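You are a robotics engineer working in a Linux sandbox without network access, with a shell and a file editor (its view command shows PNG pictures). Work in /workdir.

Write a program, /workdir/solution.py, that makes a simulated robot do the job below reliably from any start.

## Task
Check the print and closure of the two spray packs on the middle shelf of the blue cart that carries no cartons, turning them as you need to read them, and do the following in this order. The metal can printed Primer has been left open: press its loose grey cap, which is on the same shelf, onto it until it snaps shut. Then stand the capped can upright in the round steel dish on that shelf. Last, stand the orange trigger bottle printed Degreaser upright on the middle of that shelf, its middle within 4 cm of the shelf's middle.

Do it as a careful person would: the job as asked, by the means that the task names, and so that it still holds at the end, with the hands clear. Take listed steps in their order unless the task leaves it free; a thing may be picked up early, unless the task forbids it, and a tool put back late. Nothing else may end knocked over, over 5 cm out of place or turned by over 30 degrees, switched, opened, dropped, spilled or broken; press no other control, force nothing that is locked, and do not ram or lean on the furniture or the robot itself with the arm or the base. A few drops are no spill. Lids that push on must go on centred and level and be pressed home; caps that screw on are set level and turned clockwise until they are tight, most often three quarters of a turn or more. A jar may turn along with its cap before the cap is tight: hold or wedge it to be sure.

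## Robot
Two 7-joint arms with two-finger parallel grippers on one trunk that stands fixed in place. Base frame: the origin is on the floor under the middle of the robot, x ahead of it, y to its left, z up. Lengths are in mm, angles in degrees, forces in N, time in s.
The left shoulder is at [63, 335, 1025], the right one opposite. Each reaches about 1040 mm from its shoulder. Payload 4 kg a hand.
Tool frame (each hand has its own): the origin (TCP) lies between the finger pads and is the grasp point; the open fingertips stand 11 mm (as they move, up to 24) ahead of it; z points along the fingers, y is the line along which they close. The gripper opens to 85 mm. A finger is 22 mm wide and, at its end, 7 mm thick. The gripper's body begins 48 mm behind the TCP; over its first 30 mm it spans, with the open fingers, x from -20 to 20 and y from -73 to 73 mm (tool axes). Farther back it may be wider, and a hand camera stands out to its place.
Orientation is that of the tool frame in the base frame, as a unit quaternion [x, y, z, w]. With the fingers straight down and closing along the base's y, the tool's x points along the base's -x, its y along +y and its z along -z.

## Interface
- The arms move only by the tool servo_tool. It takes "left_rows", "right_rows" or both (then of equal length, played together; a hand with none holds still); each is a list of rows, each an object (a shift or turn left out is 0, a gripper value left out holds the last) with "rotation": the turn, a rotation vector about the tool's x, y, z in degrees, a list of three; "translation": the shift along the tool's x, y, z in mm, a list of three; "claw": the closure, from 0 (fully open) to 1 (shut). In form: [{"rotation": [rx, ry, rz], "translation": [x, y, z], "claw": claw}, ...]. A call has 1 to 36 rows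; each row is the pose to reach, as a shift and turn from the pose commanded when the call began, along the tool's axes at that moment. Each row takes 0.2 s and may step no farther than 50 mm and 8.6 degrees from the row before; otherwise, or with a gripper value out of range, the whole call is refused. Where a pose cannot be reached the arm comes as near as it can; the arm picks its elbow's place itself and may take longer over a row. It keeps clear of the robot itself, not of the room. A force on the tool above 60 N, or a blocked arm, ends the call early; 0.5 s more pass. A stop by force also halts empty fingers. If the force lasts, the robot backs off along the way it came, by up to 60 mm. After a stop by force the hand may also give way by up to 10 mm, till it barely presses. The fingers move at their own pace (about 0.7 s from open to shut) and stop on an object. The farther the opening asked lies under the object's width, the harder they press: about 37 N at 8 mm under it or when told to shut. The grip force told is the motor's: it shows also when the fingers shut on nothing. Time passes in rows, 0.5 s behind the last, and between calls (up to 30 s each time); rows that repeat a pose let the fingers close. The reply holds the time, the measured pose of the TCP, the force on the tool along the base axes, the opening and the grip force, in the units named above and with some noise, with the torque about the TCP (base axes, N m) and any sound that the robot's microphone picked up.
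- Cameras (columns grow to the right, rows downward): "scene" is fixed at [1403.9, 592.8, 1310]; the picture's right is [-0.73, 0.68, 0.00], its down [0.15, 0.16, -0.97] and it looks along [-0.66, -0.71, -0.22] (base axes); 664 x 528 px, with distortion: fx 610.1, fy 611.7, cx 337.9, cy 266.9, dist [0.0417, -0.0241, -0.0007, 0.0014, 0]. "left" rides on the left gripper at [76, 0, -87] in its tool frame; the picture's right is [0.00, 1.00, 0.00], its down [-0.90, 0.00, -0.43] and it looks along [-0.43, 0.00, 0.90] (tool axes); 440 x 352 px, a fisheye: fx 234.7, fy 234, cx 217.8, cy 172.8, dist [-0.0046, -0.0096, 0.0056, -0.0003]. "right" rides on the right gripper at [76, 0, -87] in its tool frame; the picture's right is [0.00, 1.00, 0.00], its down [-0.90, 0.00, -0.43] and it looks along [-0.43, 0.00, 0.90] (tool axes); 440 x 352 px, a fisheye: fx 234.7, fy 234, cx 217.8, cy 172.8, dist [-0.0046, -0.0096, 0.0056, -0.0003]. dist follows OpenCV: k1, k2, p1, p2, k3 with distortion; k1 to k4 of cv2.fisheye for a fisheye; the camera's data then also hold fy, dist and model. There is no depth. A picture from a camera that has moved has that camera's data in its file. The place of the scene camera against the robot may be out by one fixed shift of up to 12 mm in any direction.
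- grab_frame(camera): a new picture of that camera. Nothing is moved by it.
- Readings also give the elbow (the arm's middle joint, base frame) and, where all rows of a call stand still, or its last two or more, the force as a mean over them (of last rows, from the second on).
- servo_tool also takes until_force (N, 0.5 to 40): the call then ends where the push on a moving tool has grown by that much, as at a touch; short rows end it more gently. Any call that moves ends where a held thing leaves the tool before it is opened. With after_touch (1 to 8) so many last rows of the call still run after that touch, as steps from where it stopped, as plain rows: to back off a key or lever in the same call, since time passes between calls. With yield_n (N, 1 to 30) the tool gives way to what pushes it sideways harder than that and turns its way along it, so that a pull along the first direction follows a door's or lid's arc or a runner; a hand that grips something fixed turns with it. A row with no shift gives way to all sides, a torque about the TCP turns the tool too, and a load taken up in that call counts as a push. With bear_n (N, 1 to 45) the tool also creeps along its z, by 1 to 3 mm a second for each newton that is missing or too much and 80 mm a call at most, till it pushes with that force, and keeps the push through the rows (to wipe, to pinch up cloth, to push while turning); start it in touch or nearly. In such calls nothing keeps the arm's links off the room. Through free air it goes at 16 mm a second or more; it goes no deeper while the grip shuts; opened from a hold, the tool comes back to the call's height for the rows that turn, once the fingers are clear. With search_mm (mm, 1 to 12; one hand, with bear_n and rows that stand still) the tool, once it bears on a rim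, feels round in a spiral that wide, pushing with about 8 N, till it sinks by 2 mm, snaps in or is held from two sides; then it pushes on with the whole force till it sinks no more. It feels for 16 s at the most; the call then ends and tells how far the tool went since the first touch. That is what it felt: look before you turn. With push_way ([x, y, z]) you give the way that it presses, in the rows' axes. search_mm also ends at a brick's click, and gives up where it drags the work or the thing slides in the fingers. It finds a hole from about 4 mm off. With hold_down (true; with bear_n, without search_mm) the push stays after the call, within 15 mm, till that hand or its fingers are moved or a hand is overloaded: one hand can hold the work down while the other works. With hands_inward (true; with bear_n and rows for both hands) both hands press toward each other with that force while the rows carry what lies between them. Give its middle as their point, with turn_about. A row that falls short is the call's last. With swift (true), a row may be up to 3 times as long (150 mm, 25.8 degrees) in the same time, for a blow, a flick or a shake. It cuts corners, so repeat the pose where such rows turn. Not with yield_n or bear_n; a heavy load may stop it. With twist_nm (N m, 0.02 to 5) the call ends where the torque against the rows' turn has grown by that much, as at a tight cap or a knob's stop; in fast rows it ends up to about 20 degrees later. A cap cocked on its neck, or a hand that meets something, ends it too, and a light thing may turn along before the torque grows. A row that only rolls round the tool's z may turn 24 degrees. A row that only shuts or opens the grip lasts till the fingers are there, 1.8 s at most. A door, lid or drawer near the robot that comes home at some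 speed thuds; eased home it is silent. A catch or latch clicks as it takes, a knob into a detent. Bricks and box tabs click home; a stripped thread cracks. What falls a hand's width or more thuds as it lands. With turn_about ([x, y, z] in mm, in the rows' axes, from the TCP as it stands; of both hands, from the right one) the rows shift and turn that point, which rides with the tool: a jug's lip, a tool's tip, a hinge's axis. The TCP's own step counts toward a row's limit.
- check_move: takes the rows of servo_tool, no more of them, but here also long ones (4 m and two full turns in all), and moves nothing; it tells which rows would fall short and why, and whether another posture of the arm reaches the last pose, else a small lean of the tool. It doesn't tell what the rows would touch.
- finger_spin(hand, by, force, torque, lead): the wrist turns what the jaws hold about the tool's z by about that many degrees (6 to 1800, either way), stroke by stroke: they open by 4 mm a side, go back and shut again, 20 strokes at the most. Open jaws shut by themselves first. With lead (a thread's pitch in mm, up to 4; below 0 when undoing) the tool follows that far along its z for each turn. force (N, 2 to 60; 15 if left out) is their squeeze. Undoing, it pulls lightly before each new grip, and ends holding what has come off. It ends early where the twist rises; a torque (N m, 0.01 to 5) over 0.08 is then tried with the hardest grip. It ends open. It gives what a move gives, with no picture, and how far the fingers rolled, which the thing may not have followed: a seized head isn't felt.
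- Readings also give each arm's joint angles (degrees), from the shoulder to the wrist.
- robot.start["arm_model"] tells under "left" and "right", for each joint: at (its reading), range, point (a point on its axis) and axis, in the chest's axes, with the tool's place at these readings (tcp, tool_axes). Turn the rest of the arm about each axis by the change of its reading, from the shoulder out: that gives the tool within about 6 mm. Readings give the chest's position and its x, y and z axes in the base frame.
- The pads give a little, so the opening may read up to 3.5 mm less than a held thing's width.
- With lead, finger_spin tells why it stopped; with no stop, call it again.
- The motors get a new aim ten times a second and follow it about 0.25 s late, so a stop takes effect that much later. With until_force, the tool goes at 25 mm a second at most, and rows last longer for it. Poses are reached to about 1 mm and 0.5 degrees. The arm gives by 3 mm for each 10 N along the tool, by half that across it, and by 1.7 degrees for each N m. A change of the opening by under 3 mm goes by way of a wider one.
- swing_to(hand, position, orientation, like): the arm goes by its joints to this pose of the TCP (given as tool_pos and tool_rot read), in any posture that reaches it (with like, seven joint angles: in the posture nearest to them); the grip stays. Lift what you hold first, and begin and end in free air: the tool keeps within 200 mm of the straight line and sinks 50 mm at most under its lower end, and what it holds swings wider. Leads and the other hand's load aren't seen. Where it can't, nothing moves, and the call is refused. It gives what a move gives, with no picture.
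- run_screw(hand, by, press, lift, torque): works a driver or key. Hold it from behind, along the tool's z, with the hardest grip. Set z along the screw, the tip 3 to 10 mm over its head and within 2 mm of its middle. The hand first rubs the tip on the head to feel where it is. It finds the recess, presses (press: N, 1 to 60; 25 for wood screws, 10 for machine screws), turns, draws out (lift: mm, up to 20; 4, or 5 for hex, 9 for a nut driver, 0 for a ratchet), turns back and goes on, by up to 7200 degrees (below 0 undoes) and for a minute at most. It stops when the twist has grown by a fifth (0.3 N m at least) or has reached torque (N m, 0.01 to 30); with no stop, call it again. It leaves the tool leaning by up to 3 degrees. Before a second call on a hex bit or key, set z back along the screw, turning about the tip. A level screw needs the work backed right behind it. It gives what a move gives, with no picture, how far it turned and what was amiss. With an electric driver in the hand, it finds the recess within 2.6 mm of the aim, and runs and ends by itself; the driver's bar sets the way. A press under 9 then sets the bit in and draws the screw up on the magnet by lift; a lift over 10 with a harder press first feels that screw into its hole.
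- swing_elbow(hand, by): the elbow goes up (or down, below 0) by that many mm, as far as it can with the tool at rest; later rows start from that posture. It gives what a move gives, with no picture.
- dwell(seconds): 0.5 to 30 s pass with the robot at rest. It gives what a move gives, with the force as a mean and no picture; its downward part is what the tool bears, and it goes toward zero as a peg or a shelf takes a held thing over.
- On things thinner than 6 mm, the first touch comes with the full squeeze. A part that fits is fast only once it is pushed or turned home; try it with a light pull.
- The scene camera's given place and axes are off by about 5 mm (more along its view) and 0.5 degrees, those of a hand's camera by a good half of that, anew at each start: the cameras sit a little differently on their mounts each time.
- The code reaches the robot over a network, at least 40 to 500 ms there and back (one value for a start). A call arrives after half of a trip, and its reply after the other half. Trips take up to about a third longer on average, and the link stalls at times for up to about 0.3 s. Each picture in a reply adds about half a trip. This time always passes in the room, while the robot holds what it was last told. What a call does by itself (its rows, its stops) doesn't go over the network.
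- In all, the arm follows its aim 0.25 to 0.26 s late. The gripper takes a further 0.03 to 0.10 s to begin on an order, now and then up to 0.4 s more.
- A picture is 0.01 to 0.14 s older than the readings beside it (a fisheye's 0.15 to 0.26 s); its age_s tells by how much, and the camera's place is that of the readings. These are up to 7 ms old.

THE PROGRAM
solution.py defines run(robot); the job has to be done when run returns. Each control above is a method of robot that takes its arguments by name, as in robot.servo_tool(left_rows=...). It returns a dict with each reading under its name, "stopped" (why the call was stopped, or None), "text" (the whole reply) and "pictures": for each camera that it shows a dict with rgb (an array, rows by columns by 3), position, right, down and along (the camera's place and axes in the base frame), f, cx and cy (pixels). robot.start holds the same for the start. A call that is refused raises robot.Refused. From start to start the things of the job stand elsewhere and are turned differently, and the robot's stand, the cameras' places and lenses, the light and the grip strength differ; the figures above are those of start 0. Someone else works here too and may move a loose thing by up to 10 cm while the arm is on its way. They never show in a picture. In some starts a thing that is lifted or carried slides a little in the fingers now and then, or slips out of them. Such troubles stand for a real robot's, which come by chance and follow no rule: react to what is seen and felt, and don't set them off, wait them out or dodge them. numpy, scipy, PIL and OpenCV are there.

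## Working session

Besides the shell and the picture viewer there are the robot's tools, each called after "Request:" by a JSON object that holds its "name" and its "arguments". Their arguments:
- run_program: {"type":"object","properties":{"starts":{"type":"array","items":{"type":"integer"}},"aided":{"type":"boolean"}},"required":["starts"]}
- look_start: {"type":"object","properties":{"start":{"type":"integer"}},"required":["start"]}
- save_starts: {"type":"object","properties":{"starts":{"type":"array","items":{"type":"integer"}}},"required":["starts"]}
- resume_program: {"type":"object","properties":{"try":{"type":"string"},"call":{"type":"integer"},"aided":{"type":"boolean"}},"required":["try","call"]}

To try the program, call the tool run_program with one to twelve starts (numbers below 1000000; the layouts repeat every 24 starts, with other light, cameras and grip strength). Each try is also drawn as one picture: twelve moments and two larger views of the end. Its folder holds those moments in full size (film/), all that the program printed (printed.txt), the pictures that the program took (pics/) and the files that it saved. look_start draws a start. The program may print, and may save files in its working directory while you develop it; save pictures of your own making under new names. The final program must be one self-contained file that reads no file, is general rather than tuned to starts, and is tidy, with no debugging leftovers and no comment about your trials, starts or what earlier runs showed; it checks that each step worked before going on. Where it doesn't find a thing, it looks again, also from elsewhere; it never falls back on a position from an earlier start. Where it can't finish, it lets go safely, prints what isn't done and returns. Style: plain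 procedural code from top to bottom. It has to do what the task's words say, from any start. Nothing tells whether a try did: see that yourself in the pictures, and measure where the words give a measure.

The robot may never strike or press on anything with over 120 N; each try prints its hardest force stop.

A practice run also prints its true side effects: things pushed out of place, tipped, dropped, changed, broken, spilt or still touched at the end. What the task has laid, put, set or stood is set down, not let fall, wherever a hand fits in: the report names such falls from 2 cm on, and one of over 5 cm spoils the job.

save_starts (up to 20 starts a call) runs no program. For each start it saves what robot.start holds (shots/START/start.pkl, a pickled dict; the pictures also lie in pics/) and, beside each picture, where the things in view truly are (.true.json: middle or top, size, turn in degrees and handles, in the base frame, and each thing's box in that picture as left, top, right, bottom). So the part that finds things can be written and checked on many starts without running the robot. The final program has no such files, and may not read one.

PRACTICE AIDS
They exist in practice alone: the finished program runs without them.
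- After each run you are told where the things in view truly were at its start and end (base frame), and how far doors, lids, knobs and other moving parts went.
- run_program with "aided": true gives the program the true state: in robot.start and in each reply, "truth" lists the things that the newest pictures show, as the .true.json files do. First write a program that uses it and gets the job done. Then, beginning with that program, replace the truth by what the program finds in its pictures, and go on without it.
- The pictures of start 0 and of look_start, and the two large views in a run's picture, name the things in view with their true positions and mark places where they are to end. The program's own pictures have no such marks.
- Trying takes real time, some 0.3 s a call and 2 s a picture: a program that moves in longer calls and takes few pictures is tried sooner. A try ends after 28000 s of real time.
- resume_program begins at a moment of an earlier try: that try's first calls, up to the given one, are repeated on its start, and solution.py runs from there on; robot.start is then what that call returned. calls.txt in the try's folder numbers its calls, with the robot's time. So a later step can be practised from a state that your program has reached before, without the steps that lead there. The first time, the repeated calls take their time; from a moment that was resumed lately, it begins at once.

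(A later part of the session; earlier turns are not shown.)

View /workdir/pics/h.png

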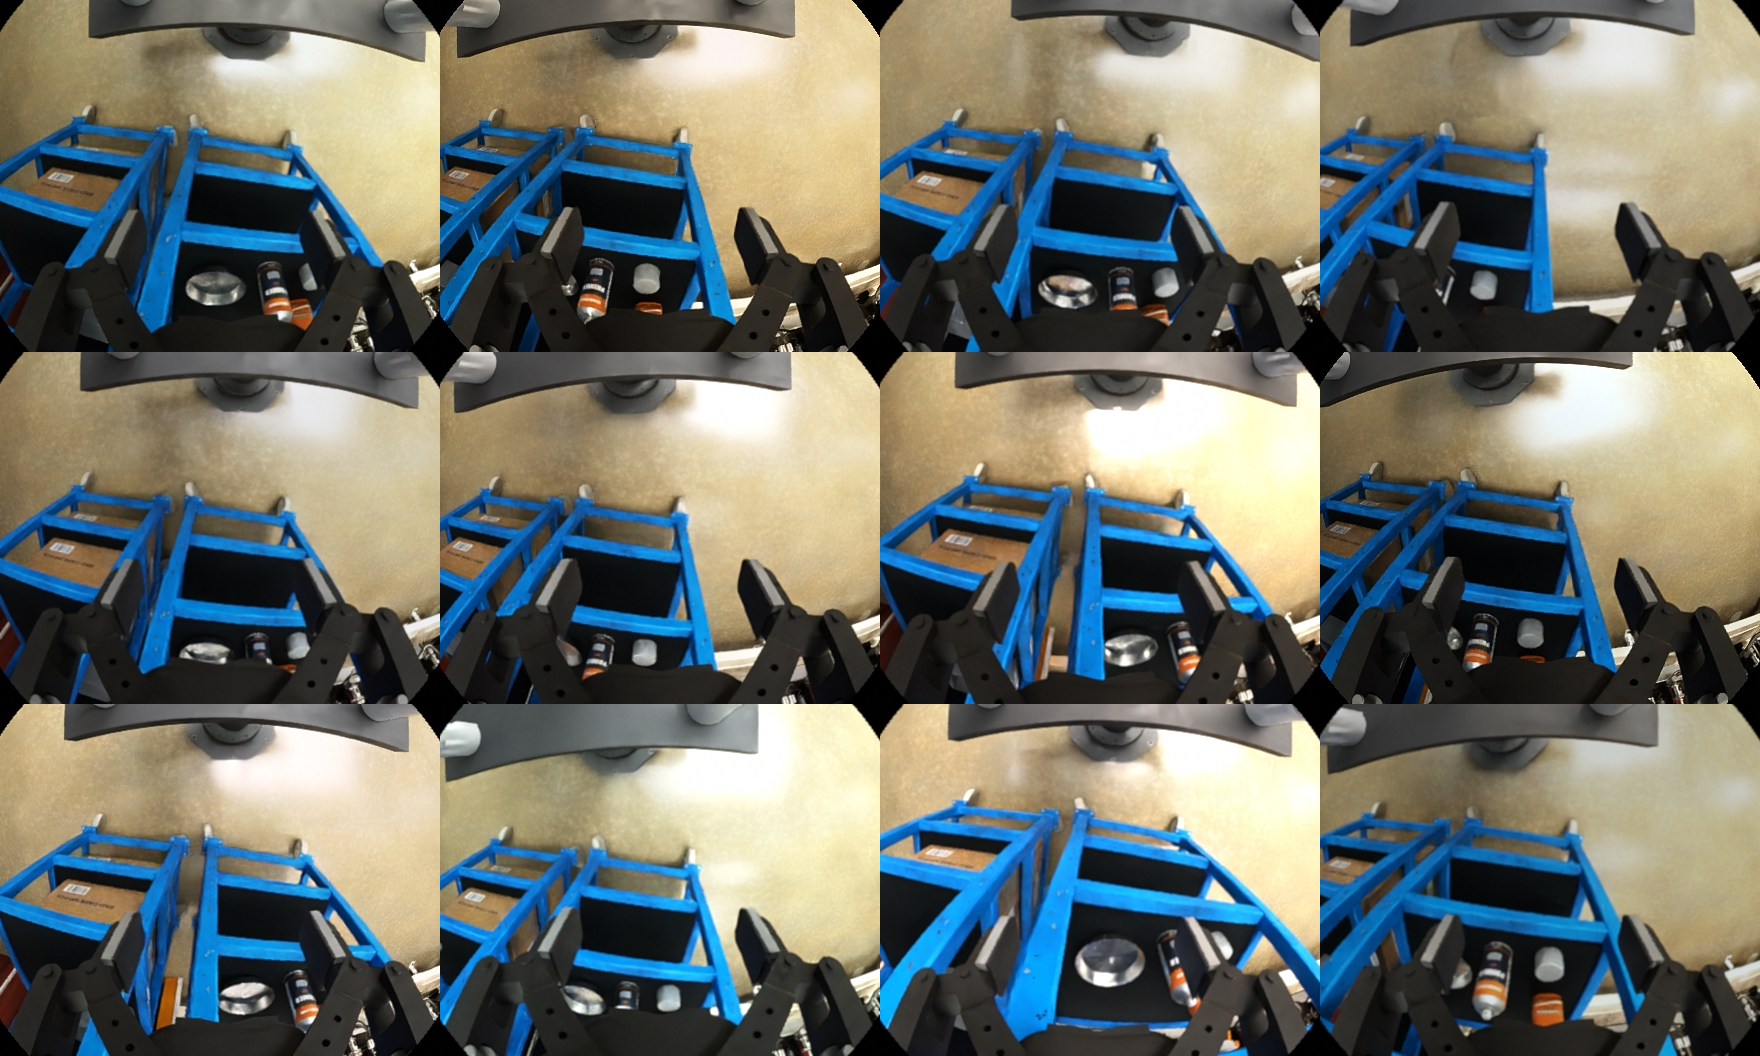

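```bash
mkdir -p /workdir/dev; cd /workdir/dev; cat > lib.py <<'EOF'
import numpy as np, cv2, json, pickle
from scipy.spatial.transform import Rotation as Rot
def axes(p): return np.array([p['right'],p['down'],p['along']],float)
def project(p,X):
    X=np.asarray(X,float); c=(X-np.asarray(p['position']))@axes(p).T
    d=np.asarray(p['dist'],float)
    if p['model']=='fisheye':
        r=np.hypot(c[...,0],c[...,1])+1e-9; t=np.arctan2(r,c[...,2]); t2=t*t
        s=t*(1+t2*(d[0]+t2*(d[1]+t2*(d[2]+t2*d[3]))))/r
        x,y=c[...,0]*s,c[...,1]*s
    else:
        a,b=c[...,0]/c[...,2],c[...,1]/c[...,2]; r2=a*a+b*b; k=1+r2*(d[0]+r2*(d[1]+r2*d[4]))
        x=a*k+2*d[2]*a*b+d[3]*(r2+2*a*a); y=b*k+d[2]*(r2+2*b*b)+2*d[3]*a*b
    return np.stack([p['f']*x+p['cx'],p['fy']*y+p['cy']],-1)
def rays(p,uv):
    uv=np.asarray(uv,float); sh=uv.shape[:-1]
    K=np.array([[p['f'],0,p['cx']],[0,p['fy'],p['cy']],[0,0,1]]); d=np.asarray(p['dist'],float)
    if p['model']=='fisheye':
        x=(uv[...,0]-p['cx'])/p['f']; y=(uv[...,1]-p['cy'])/p['fy']; r=np.hypot(x,y)+1e-9; t=r.copy()
        for _ in range(8):
            t2=t*t; t=r/(1+t2*(d[0]+t2*(d[1]+t2*(d[2]+t2*d[3]))))
        c=np.stack([x/r*np.sin(t),y/r*np.sin(t),np.cos(t)],-1)
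    else:
        n=cv2.undistortPoints(uv.reshape(-1,1,2),K,d).reshape(sh+(2,))
        c=np.concatenate([n,np.ones(sh+(1,))],-1); c/=np.linalg.norm(c,axis=-1,keepdims=True)
    return c@axes(p)
def start(i): return pickle.load(open(f'/workdir/shots/{i}/start.pkl','rb'))
def truth(i):
    T={}
    for c in ('scene','left','right'):
        for t in json.load(open(f'/workdir/shots/{i}/pics/000_{c}.true.json'))['things']: T[t['name']]=t
    return T
def fk(m,q):
    R=np.eye(3); t=np.zeros(3); pts=[]; ax=[]
    for j in range(7):
        p=np.array(m['point'][j]); a=np.array(m['axis'][j]); a/=np.linalg.norm(a)
        pts.append(R@p+t); ax.append(R@a)
        Rj=Rot.from_rotvec(a*np.radians(q[j]-m['at'][j])).as_matrix()
        t=R@(p-Rj@p)+t; R=R@Rj
    return R@np.array(m['tcp'])+t,R@np.array(m['tool_axes']).T,np.array(pts),np.array(ax)
EOF
python3 -c "
from lib import *
np.set_printoptions(precision=2,suppress=True)
for i in (0,4):
  s=start(i)
  for h in ('left','right'):
    m=s['arm_model'][h]
    p,R,pts,ax=fk(m,np.zeros(7)); print(h,p,'\n',R,'\n',np.hstack([pts,ax]))
"
```

```text
left [  59.85  328.61 1044.55] 
 [[-1. -0. -0.]
 [ 0. -1. -0.]
 [-0. -0.  1.]] 
 [[  60.    330.   -128.4     0.      0.     -1.  ]
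 [  60.02  335.37    0.     -0.      1.      0.  ]
 [  59.95  341.77  210.34    0.      0.      1.  ]
 [  60.05  335.41  420.73    0.      1.     -0.  ]
 [  60.05  329.06  629.12    0.     -0.      1.  ]
 [  59.99  328.78  735.05   -0.      1.      0.  ]
 [  59.93  328.65  902.55   -0.     -0.      1.  ]]
right [  59.9  -328.66 1044.58] 
 [[-1.  0. -0.]
 [-0. -1.  0.]
 [-0.  0.  1.]] 
 [[  60.   -330.   -128.4     0.      0.      1.  ]
 [  60.04 -335.39    0.     -0.      1.      0.  ]
 [  59.93 -341.77  210.36    0.      0.     -1.  ]
 [  59.98 -335.4   420.72   -0.      1.     -0.  ]
 [  59.94 -329.01  629.21    0.     -0.     -1.  ]
 [  59.97 -328.76  735.08   -0.      1.     -0.  ]
 [  59.92 -328.68  902.48    0.     -0.     -1.  ]]
left [  60.15  328.71 1044.63] 
 [[-1. -0.  0.]
 [ 0. -1.  0.]
 [ 0.  0.  1.]] 
 [[  60.    330.   -128.4     0.      0.     -1.  ]
 [  59.98  335.36    0.      0.      1.      0.  ]
 [  60.03  341.72  210.41    0.     -0.      1.  ]
 [  60.03  335.44  420.81    0.      1.     -0.  ]
 [  60.05  328.96  629.2     0.      0.      1.  ]
 [  60.11  328.79  735.13    0.      1.     -0.  ]
 [  60.13  328.69  902.53    0.      0.      1.  ]]
right [  60.02 -328.6  1044.57] 
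 [[-1. -0.  0.]
 [ 0. -1. -0.]
 [ 0. -0.  1.]] 
 [[  60.   -330.   -128.4     0.      0.      1.  ]
 [  60.   -335.41    0.      0.      1.      0.  ]
 [  59.95 -341.78  210.37    0.     -0.     -1.  ]
 [  59.97 -335.36  420.75    0.      1.      0.  ]
 [  59.97 -328.95  629.19   -0.     -0.     -1.  ]
 [  60.02 -328.82  735.07    0.      1.      0.  ]
 [  60.02 -328.6   902.47   -0.      0.     -1.  ]]
```

```bash
cd /workdir/dev; cat > base.py <<'EOF'
import numpy as np, pickle
from scipy.spatial.transform import Rotation as Rot
S={}
def note(r):
    for k,v in r.items():
        if k.startswith(('left','right','clock')): S[k]=v
    return r
def pose(h): return np.array(S[h+'_tool_pos'],float),Rot.from_quat(S[h+'_tool_rot']).as_matrix()
def aim(yaw,pitch,roll=0):
    R0=np.array([[0,0,1],[0,-1,0],[1,0,0]],float)
    return (Rot.from_euler('ZYX',[yaw,pitch,roll],degrees=True).as_matrix())@R0
def move(robot,h,p,R,claw=None,step=30,**kw):
    p0,R0=pose(h); d=R0.T@(np.array(p)-p0); w=Rot.from_matrix(R0.T@R).as_rotvec(degrees=True)
    n=int(max(1,np.ceil(np.linalg.norm(d)/step),np.ceil(np.linalg.norm(w)/7))); n=min(n,36)
    rows=[dict(translation=list(d*k/n),rotation=list(w*k/n)) for k in range(1,n+1)]
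    if claw is not None:
        for r in rows: r['claw']=claw
    return note(robot.servo_tool(**{h+'_rows':rows},**kw))
def brief(r,h):
    print(round(r['clock'],1),r['stopped'],{k[len(h)+1:]:v for k,v in r.items() if k.startswith(h)},list(r.get('pictures',{})))
EOF
cat > e1.py <<'EOF'
def run(robot):
    note(robot.start); h='left'; shots=[]
    print(robot.start['truth'])
    R=aim(-10,0)
    r=note(robot.swing_to(hand=h,position=[500,60,1000],orientation=list(Rot.from_matrix(R).as_quat())))
    print(r['text']); print(r.keys())
    for p,y,pt in [([500,60,1000],-10,0),([500,60,950],-10,-20),([520,60,1100],-10,-10),([520,-100,1100],0,0),([560,-100,950],0,-10),([560,200,1000],-30,-10),([560,200,1200],-30,10),([560,30,1150],-10,20),([600,30,1000],-10,0)]:
        r=move(robot,h,p,aim(y,pt)); brief(r,h)
        g=robot.grab_frame(camera=h); shots.append(g)
    print(r['text']); print(g['text'])
    pickle.dump(shots,open('shots.pkl','wb'))
EOF
cat base.py e1.py > ../solution.py
```

```text
(no output)
```

Request:
{"name": "run_program", "arguments": {"starts": [0], "aided": true}}

```text
start 0: the program ran to its end; ended at 33 s after 19 calls; force stops 0; side effects: none; picture: runs/003_start0/film.png
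truly, at the start (base frame, mm): spray can middle [736.0, -17.0, 974.0], turned -90.0 degrees; dish top [764.0, -154.0, 899.0], turned -90.0 degrees; degreaser bottle middle [919.0, 108.0, 997.0], turned -90.0 degrees; left blue cart middle shelf top [884.0, -42.0, 885.0], turned -100.0 degrees
truly, at the end (base frame, mm): spray can middle [736.0, -17.0, 974.0], turned -90.0 degrees; dish top [764.0, -154.0, 899.0], turned -90.0 degrees; degreaser bottle middle [919.0, 108.0, 997.0], turned -90.0 degrees; left blue cart middle shelf top [884.0, -42.0, 885.0], turned -100.0 degrees; lid middle [749.0, 100.0, 911.0], turned -90.0 degrees; steel parts dish middle [764.0, -154.0, 906.0], turned -90.0 degrees; degreaser bottle trigger middle [919.0, 139.0, 1065.0], turned to -0.0 degrees (shut 0.0, open 20.0); left blue cart middle [884.0, -42.0, 702.0], turned -100.0 degrees
truly, parts that move: degreaser bottle trigger turns from 0 (shut) to 20 (open) degrees: -0 at the start, -0 to -0 on the way, -0 at the end
of reach, approached as far as the arm can': "row 2 (row 2: the arm would meet the robot's body; short by 23.0 mm and 1.0 degrees)", "joints allow a turn about the tool's z of": [0.0, 0.0]} []
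25.2 None {'tool_pos': [525.4, -9.6, 1075.2], 'tool_rot': [0.663, -0.031, 0.747, 0.04], 'force': [0.6, 0.3, 0.5], 'wrist_torque': [-0.01, 0.01, -0.04], 'opening': 85.0, 'grip_force': 0.0, 'joint angles': [-82.4, -119.1, -51.6, 124.5, 53.8, -42.7, -161.0], 'elbow': [3.8, -31.0, 814.3], 'hand out of reach, approached as far as the arm can': "row 1 (row 1: the arm would meet the robot's body; short by 27.0 mm and 3.0 degrees)", "joints allow a turn about the tool's z of": [0.0, 0.0]} []
28.0 None {'tool_pos': [560.7, 198.4, 1200.4], 'tool_rot': [0.737, -0.202, 0.623, 0.167], 'force': [0.7, 0.1, -0.7], 'wrist_torque': [0.01, 0.02, 0.0], 'opening': 85.0, 'grip_force': 0.0, 'joint angles': [-125.0, -54.5, -58.9, 127.9, 56.6, -112.3, -84.2], 'elbow': [252.7, 41.6, 1262.8], "joints allow a turn about the tool's z of": [260.0, -320.0]} []
30.1 None {'tool_pos': [560.6, 30.5, 1149.1], 'tool_rot': [0.817, -0.07, 0.571, 0.047], 'force': [-0.2, -1.8, 0.5], 'wrist_torque': [0.04, 0.0, 0.01], 'opening': 85.0, 'grip_force': 0.2, 'joint angles': [-93.5, -82.6, -44.6, 114.3, 71.4, -73.8, -139.4], 'elbow': [79.2, -89.0, 1074.4], "joints allow a turn about the tool's z of": [330.0, -40.0]} []
32.2 None {'tool_pos': [601.1, 28.6, 998.7], 'tool_rot': [0.705, -0.061, 0.704, 0.063], 'force': [-0.2, 0.2, -0.1], 'wrist_torque': [-0.01, -0.05, 0.0], 'opening': 85.0, 'grip_force': 0.0, 'joint angles': [-91.4, -115.5, -67.6, 125.3, 23.2, -48.6, -135.2], 'elbow': [59.1, -49.1, 840.1], "joints allow a turn about the tool's z of": [10.0, -170.0]} []
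clock: 32.2
left_tool_pos: [601.1, 28.6, 998.7]
left_tool_rot: [0.705, -0.061, 0.704, 0.063]
left_force: [-0.2, 0.2, -0.1]
left_wrist_torque: [-0.01, -0.05, 0.0]
left_opening: 85.0
left_grip_force: 0.0
left_joint angles: [-91.4, -115.5, -67.6, 125.3, 23.2, -48.6, -135.2]
left_elbow: [59.1, -49.1, 840.1]
right_tool_pos: [347.4, -144.4, 1192.9]
right_tool_rot: [0.0, 1.0, 0.0, 0.0]
right_force: [-0.5, 0.2, 0.9]
right_wrist_torque: [-0.02, 0.03, 0.01]
right_opening: 85.0
right_grip_force: 0.0
right_joint angles: [30.9, 4.6, -2.0, 74.8, 0.2, 100.7, 147.2]
right_elbow: [91.5, -317.5, 1445.1]
left joints allow a turn about the tool's z of: [10.0, -170.0]
chest position: [-0.0, -0.1, 1024.9]
chest axes: [[1.0, 0.0, 0.0], [0.0, 1.0, 0.0], [0.0, 0.0, 1.0]]
taken
```

```bash
cd /workdir; ls runs/003_start0 runs/003_start0/*/; cut -c1-420 runs/003_start0/printed.txt | head -42; cat runs/003_start0/calls.txt | cut -c1-200
```

```text
runs/003_start0:
calls.txt
film
film.png
pics
printed.txt
shots.pkl
solution.py

runs/003_start0/film/:
00_0s.png
01_0s.png
02_13s.png
03_13s.png
04_13s.png
05_22s.png
06_22s.png
07_28s.png
08_28s.png
09_28s.png
10_33s.png
11_33s.png

runs/003_start0/pics/:
000_left.json
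000_left.png
000_right.json
000_right.png
000_scene.json
000_scene.png
004_left.json
004_left.png
006_left.json
006_left.png
008_left.json
008_left.png
011_left.json
011_left.png
013_left.json
013_left.png
015_left.json
015_left.png
018_left.json
018_left.png
020_left.json
020_left.png
022_left.json
022_left.png
[{'name': 'spray can', 'centre': [736.0, -17.0, 974.0], 'size': [66.0, 66.0, 179.0], 'yaw': -90.0, 'tilt': 0, 'foot_top_z': [885.0, 1063.0]}, {'name': 'dish', 'top': [764.0, -154.0, 899.0], 'size': [94.0, 94.0], 'yaw': -90.0}, {'name': 'degreaser bottle', 'centre': [919.0, 108.0, 997.0], 'size': [99.0, 52.0, 225.0], 'yaw': -90.0, 'tilt': 0, 'foot_top_z': [885.0, 1110.0]}, {'name': 'left blue cart middle shelf', 'top'
clock: 12.7
left_tool_pos: [499.7, 60.0, 999.9]
left_tool_rot: [0.703, -0.061, 0.706, 0.06]
left_force: [-0.6, -0.7, 0.3]
left_wrist_torque: [-0.01, 0.0, 0.0]
left_opening: 85.0
left_grip_force: 0.0
left_joint angles: [-82.0, -70.3, -113.5, 141.2, -28.1, -56.5, -53.0]
left_elbow: [-7.0, -62.3, 1160.8]
right_tool_pos: [347.4, -144.4, 1192.9]
right_tool_rot: [0.0, 1.0, 0.0, 0.0]
right_force: [-0.6, 0.0, 0.2]
right_wrist_torque: [0.0, -0.03, 0.0]
right_opening: 85.0
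right_grip_force: 0.1
right_joint angles: [30.9, 4.6, -1.9, 74.7, 0.2, 100.7, 147.2]
right_elbow: [90.7, -314.5, 1443.8]
chest position: [-0.0, -0.1, 1024.9]
chest axes: [[1.0, 0.0, 0.0], [0.0, 1.0, 0.0], [0.0, 0.0, 1.0]]
dict_keys(['stopped', 'text', 'clock', 'left_tool_pos', 'left_tool_rot', 'left_force', 'left_wrist_torque', 'left_opening', 'left_grip_force', 'left_joint angles', 'left_elbow', 'right_tool_pos', 'right_tool_rot', 'right_force', 'right_wrist_torque', 'right_opening', 'right_grip_force', 'right_joint angles', 'right_elbow', 'chest position', 'chest axes', 'truth', 'pictures'])
13.6 None {'tool_pos': [500.2, 60.4, 999.5], 'tool_rot': [0.706, -0.063, 0.703, 0.062], 'force': [0.6, 0.2, 0.0], 'wrist_torque': [-0.01, -0.02, -0.01], 'opening': 85.0, 'grip_force': 0.2, 'joint angles': [-82.5, -69.6, -113.5, 141.5, -26.9, -57.1, -53.2], 'elbow': [-8.0, -60.1, 1165.7], "joints allow a turn about the tool's z of": [0.0, -160.0]} []
15.2 None {'tool_pos': [500.3, 59.5, 951.3], 'tool_rot': [0.571, -0.048, 0.817, 0.071], 'force': [0.1, 0.2, 0.1], 'wrist_torque': [-0.01, -0.01, 0.0], 'opening': 85.0, 'grip_force': 0.0, 'joint angles': [-83.0, -97.5, -125.4, 129.1, -66.8, -64.1, -52.7], 'elbow': [-6.3, -81.4, 964.4], "joints allow a turn about the tool's z of": [0.0, -140.0]} []
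17.3 None {'tool_pos': [520.7, 60.5, 1099.1], 'tool_rot': [0.643, -0.057, 0.761, 0.066], 'force': [0.0, 0.1, 1.1], 'wrist_torque': [-0.01, 0.01, -0.04], 'opening': 85.0, 'grip_force': 0.0, 'joint angles': [-82.7, -64.3, -104.3, 138.7, -25.7, -58.5, -48.0], 'elbow': [-1.2, -48.4, 1202.9], "joints allow a turn about the tool's z of": [200.0, 0.0]} []
22.4 None {'tool_pos': [519.8, 5.5, 1098.6], 'tool_rot': [0.663, -0.039, 0.746, 0.046], 'force': [0.2, 0.0, -0.1], 'wrist_torque': [-0.02, 0.04, 0.0], 'opening': 85.0, 'grip_force': 0.0, 'joint angles': [-80.9, -111.9, -55.0, 128.0, 46.2, -42.8, -146.5], 'elbow': [-11.4, -50.0, 862.6], 'hand out of reach, approached as far as the arm can': "row 3 (row 3: the arm would meet the robot's body; short by 26.0 mm and 2.0 d
24.1 None {'tool_pos': [525.5, -11.3, 1075.9], 'tool_rot': [0.662, -0.031, 0.748, 0.039], 'force': [0.8, -0.5, 0.0], 'wrist_torque': [0.02, 0.01, -0.03], 'opening': 85.0, 'grip_force': 0.2, 'joint angles': [-82.3, -119.1, -51.6, 124.2, 54.2, -42.4, -161.3], 'elbow': [4.3, -31.5, 818.3], 'hand out of reach, approached as far as the arm can': "row 2 (row 2: the arm would meet the robot's body; short by 23.0 mm and 1.0 
25.2 None {'tool_pos': [525.4, -9.6, 1075.2], 'tool_rot': [0.663, -0.031, 0.747, 0.04], 'force': [0.6, 0.3, 0.5], 'wrist_torque': [-0.01, 0.01, -0.04], 'opening': 85.0, 'grip_force': 0.0, 'joint angles': [-82.4, -119.1, -51.6, 124.5, 53.8, -42.7, -161.0], 'elbow': [3.8, -31.0, 814.3], 'hand out of reach, approached as far as the arm can': "row 1 (row 1: the arm would meet the robot's body; short by 27.0 mm and 3.0 de
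28.0 None {'tool_pos': [560.7, 198.4, 1200.4], 'tool_rot': [0.737, -0.202, 0.623, 0.167], 'force': [0.7, 0.1, -0.7], 'wrist_torque': [0.01, 0.02, 0.0], 'opening': 85.0, 'grip_force': 0.0, 'joint angles': [-125.0, -54.5, -58.9, 127.9, 56.6, -112.3, -84.2], 'elbow': [252.7, 41.6, 1262.8], "joints allow a turn about the tool's z of": [260.0, -320.0]} []
30.1 None {'tool_pos': [560.6, 30.5, 1149.1], 'tool_rot': [0.817, -0.07, 0.571, 0.047], 'force': [-0.2, -1.8, 0.5], 'wrist_torque': [0.04, 0.0, 0.01], 'opening': 85.0, 'grip_force': 0.2, 'joint angles': [-93.5, -82.6, -44.6, 114.3, 71.4, -73.8, -139.4], 'elbow': [79.2, -89.0, 1074.4], "joints allow a turn about the tool's z of": [330.0, -40.0]} []
32.2 None {'tool_pos': [601.1, 28.6, 998.7], 'tool_rot': [0.705, -0.061, 0.704, 0.063], 'force': [-0.2, 0.2, -0.1], 'wrist_torque': [-0.01, -0.05, 0.0], 'opening': 85.0, 'grip_force': 0.0, 'joint angles': [-91.4, -115.5, -67.6, 125.3, 23.2, -48.6, -135.2], 'elbow': [59.1, -49.1, 840.1], "joints allow a turn about the tool's z of": [10.0, -170.0]} []
clock: 32.2
left_tool_pos: [601.1, 28.6, 998.7]
left_tool_rot: [0.705, -0.061, 0.704, 0.063]
left_force: [-0.2, 0.2, -0.1]
left_wrist_torque: [-0.01, -0.05, 0.0]
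left_opening: 85.0
left_grip_force: 0.0
left_joint angles: [-91.4, -115.5, -67.6, 125.3, 23.2, -48.6, -135.2]
left_elbow: [59.1, -49.1, 840.1]
right_tool_pos: [347.4, -144.4, 1192.9]
right_tool_rot: [0.0, 1.0, 0.0, 0.0]
right_force: [-0.5, 0.2, 0.9]
1 12.7 s swing_to
2 13.6 s servo_tool
3 13.7 s grab_frame
4 15.2 s servo_tool
5 15.4 s grab_frame
6 17.3 s servo_tool
7 17.5 s grab_frame
8 22.4 s servo_tool
9 22.6 s grab_frame
10 24.1 s servo_tool
11 24.3 s grab_frame
12 25.2 s servo_tool
13 25.4 s grab_frame
14 28.0 s servo_tool
15 28.1 s grab_frame
16 30.1 s servo_tool
17 30.3 s grab_frame
18 32.2 s servo_tool
19 32.4 s grab_frame
```

View /workdir/runs/003_start0/film.png

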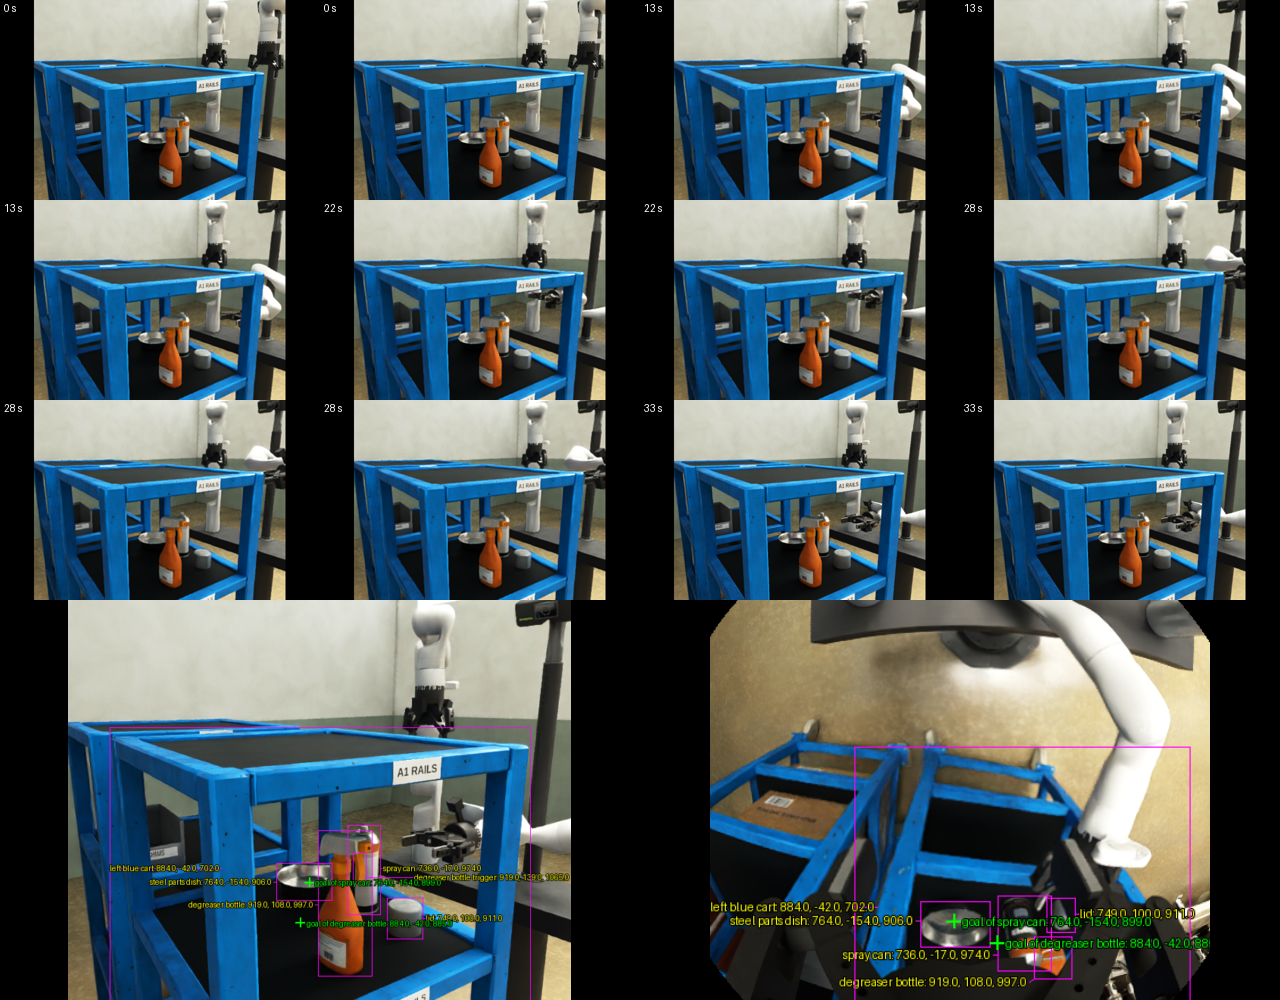

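```bash
cd /workdir/dev; cat > mont.py <<'EOF'
import sys,glob
from PIL import Image, ImageDraw
def mont(files,out,cols=3,scale=1.0,crop=None):
    ims=[Image.open(f).convert('RGB') for f in files]
    if crop: ims=[i.crop(crop) for i in ims]
    w,h=int(ims[0].width*scale),int(ims[0].height*scale)
    M=Image.new('RGB',(w*cols,h*((len(ims)+cols-1)//cols)))
    for j,(im,f) in enumerate(zip(ims,files)):
        im=im.resize((w,h),Image.BICUBIC); ImageDraw.Draw(im).text((3,3),'/'.join(f.split('/')[-3:]).replace('pics/',''),fill=(255,255,0))
        M.paste(im,((j%cols)*w,(j//cols)*h))
    M.save(out)
if __name__=='__main__':
    mont(sys.argv[3:],'/workdir/pics/v.png',int(sys.argv[1]),float(sys.argv[2]))
EOF
python3 mont.py 3 1.3 $(ls ../runs/003_start0/pics/0*_left.png | tail -9)
```

```text
(no output)
```

View /workdir/pics/v.png

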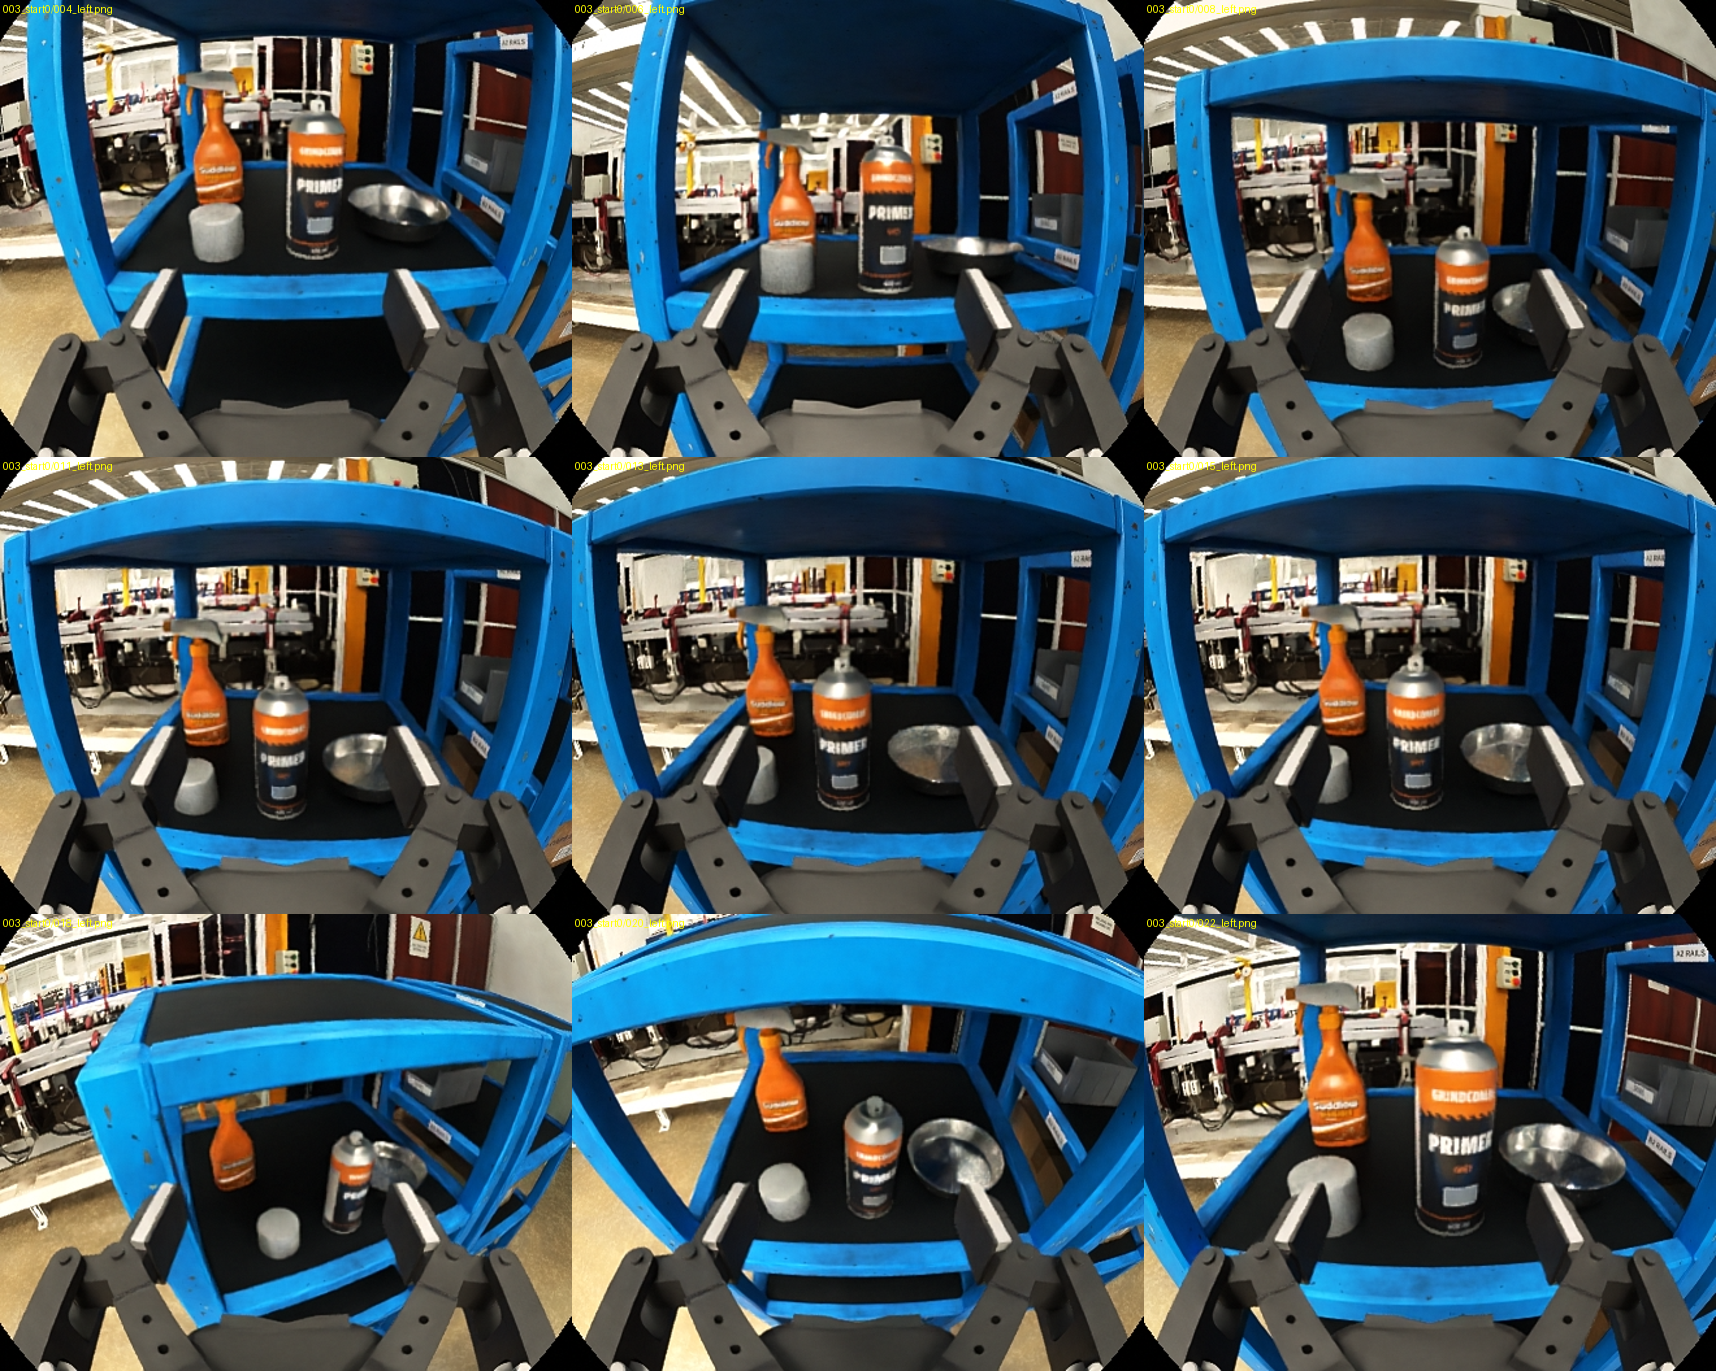

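```bash
cd /workdir/dev; cat > rect.py <<'EOF'
from lib import *
def cart_frame(c,yaw=-10):
    R=Rot.from_euler('z',yaw,degrees=True).as_matrix(); return lambda X: np.asarray(X)@R.T+[c[0],c[1],0]
def rect(p,f,a,b,s=1.0,grid=50):
    A,B=np.meshgrid(np.arange(a[0],a[1],np.sign(a[1]-a[0])/s),np.arange(b[0],b[1],np.sign(b[1]-b[0])/s))
    uv=project(p,f(A,B)).astype(np.float32)
    im=cv2.remap(p['rgb'],uv[...,0],uv[...,1],cv2.INTER_CUBIC)[...,::-1].copy()
    for x in range(int(np.ceil(min(a)/grid))*grid,int(max(a)),grid):
        i=int(abs(x-a[0])*s); im[::3,i:i+1]=(0,255,255); cv2.putText(im,str(x),(i+2,10),0,.35,(0,0,255))
    for y in range(int(np.ceil(min(b)/grid))*grid,int(max(b)),grid):
        i=int(abs(y-b[0])*s); im[i:i+1,::3]=(0,255,255); cv2.putText(im,str(y),(2,i-2),0,.35,(0,0,255))
    return im
if __name__=='__main__':
    sh=pickle.load(open('../runs/003_start0/shots.pkl','rb')); P=[g['pictures']['left'] for g in sh]
    W=cart_frame((884,-42))
    ims=[rect(P[k],lambda A,B:W(np.stack([A*0-260,A,B],-1)),(320,-320),(1280,820),1.3) for k in (1,2,4,6)]
    cv2.imwrite('../pics/v.png',np.vstack([np.hstack(ims[:2]),np.hstack(ims[2:])]))
EOF
python3 rect.py
```

```text
(no output)
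```

View /workdir/pics/v.png

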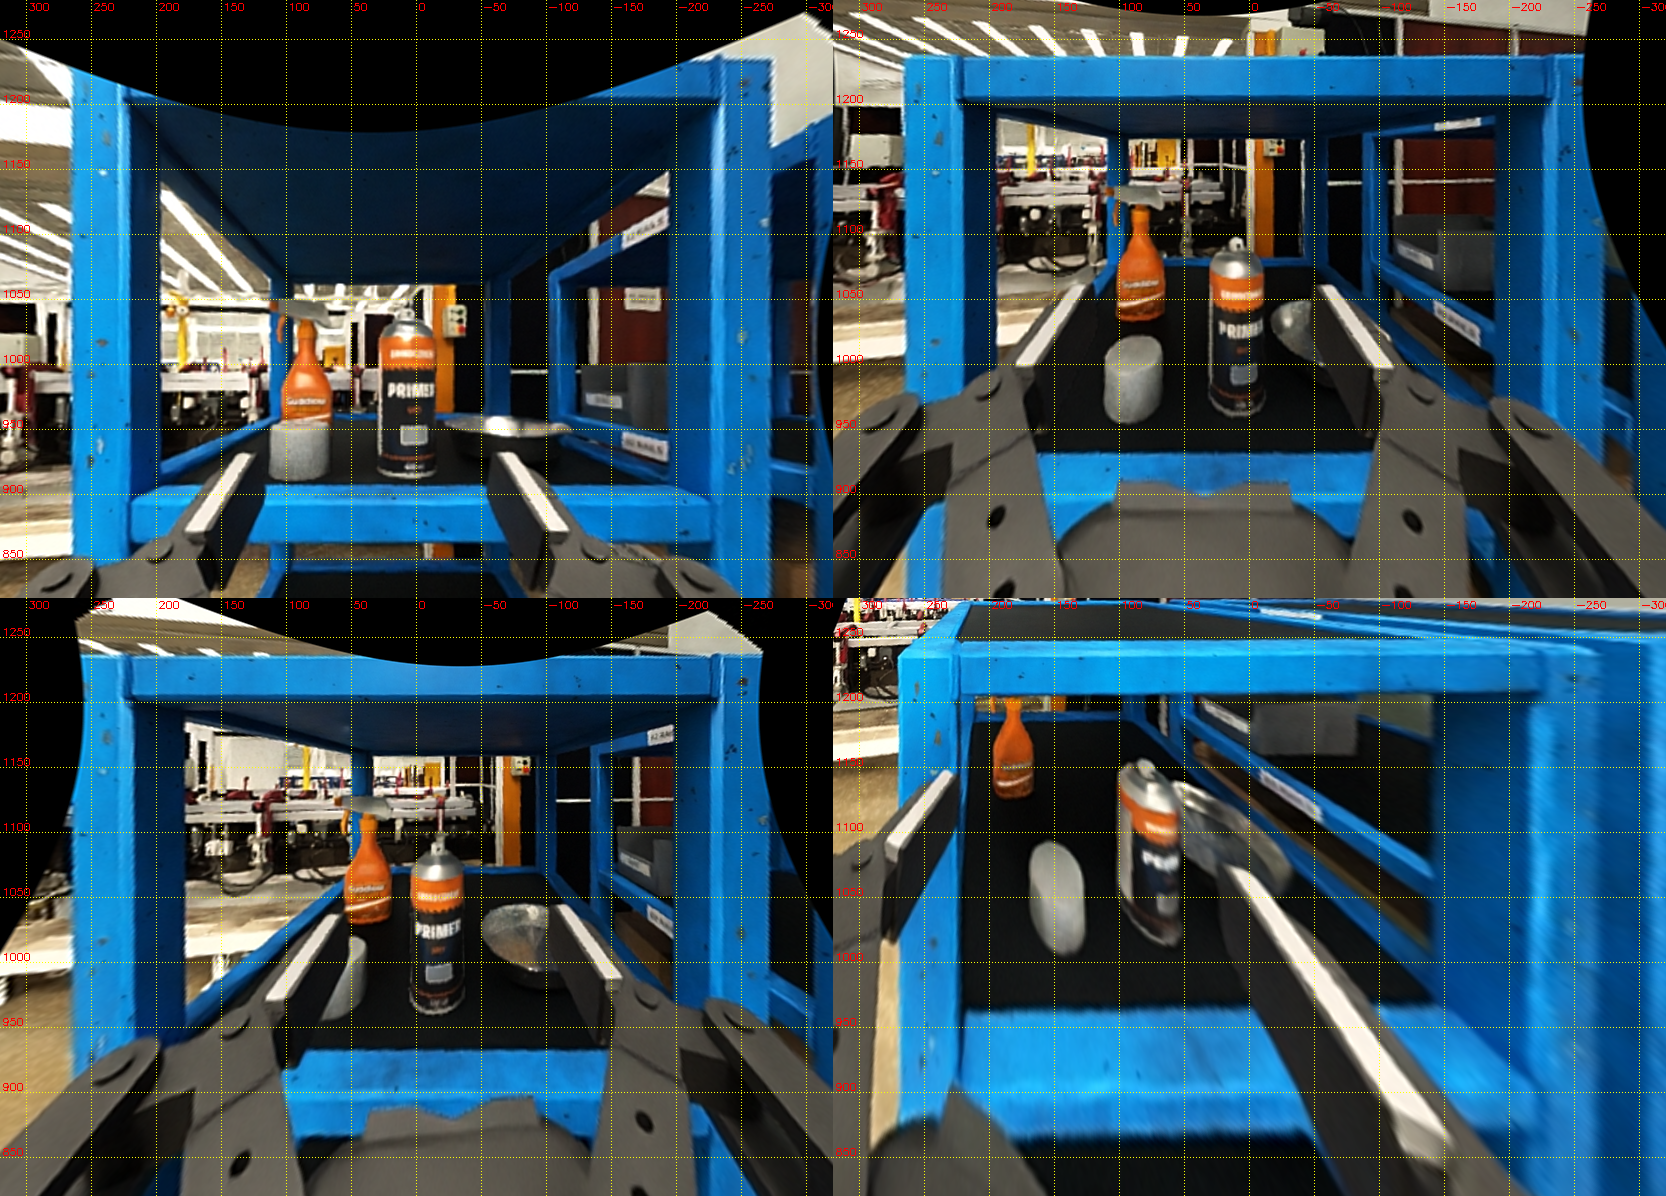

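```bash
cd /workdir/dev; cat > g1.py <<'EOF'
from rect import *
ims=[]
for i,h in ((6,'left'),(22,'left'),(18,'left'),(10,'left'),(21,'left'),(13,'left')):
    s=start(i); p=s['pictures']['scene']; t=np.array(s[h+'_tool_pos']); R=Rot.from_quat(s[h+'_tool_rot']).as_matrix()
    im=rect(p,lambda A,B:t+np.stack([A,A*0,B],-1)@R.T,(-120,140),(-260,40),2.2,grid=20)
    im=(255*(im/255.)**0.6).astype(np.uint8)
    ims.append(im)
cv2.imwrite('../pics/v.png',np.vstack([np.hstack(ims[:3]),np.hstack(ims[3:])]))
EOF
python3 g1.py
```

```text
(no output)
```

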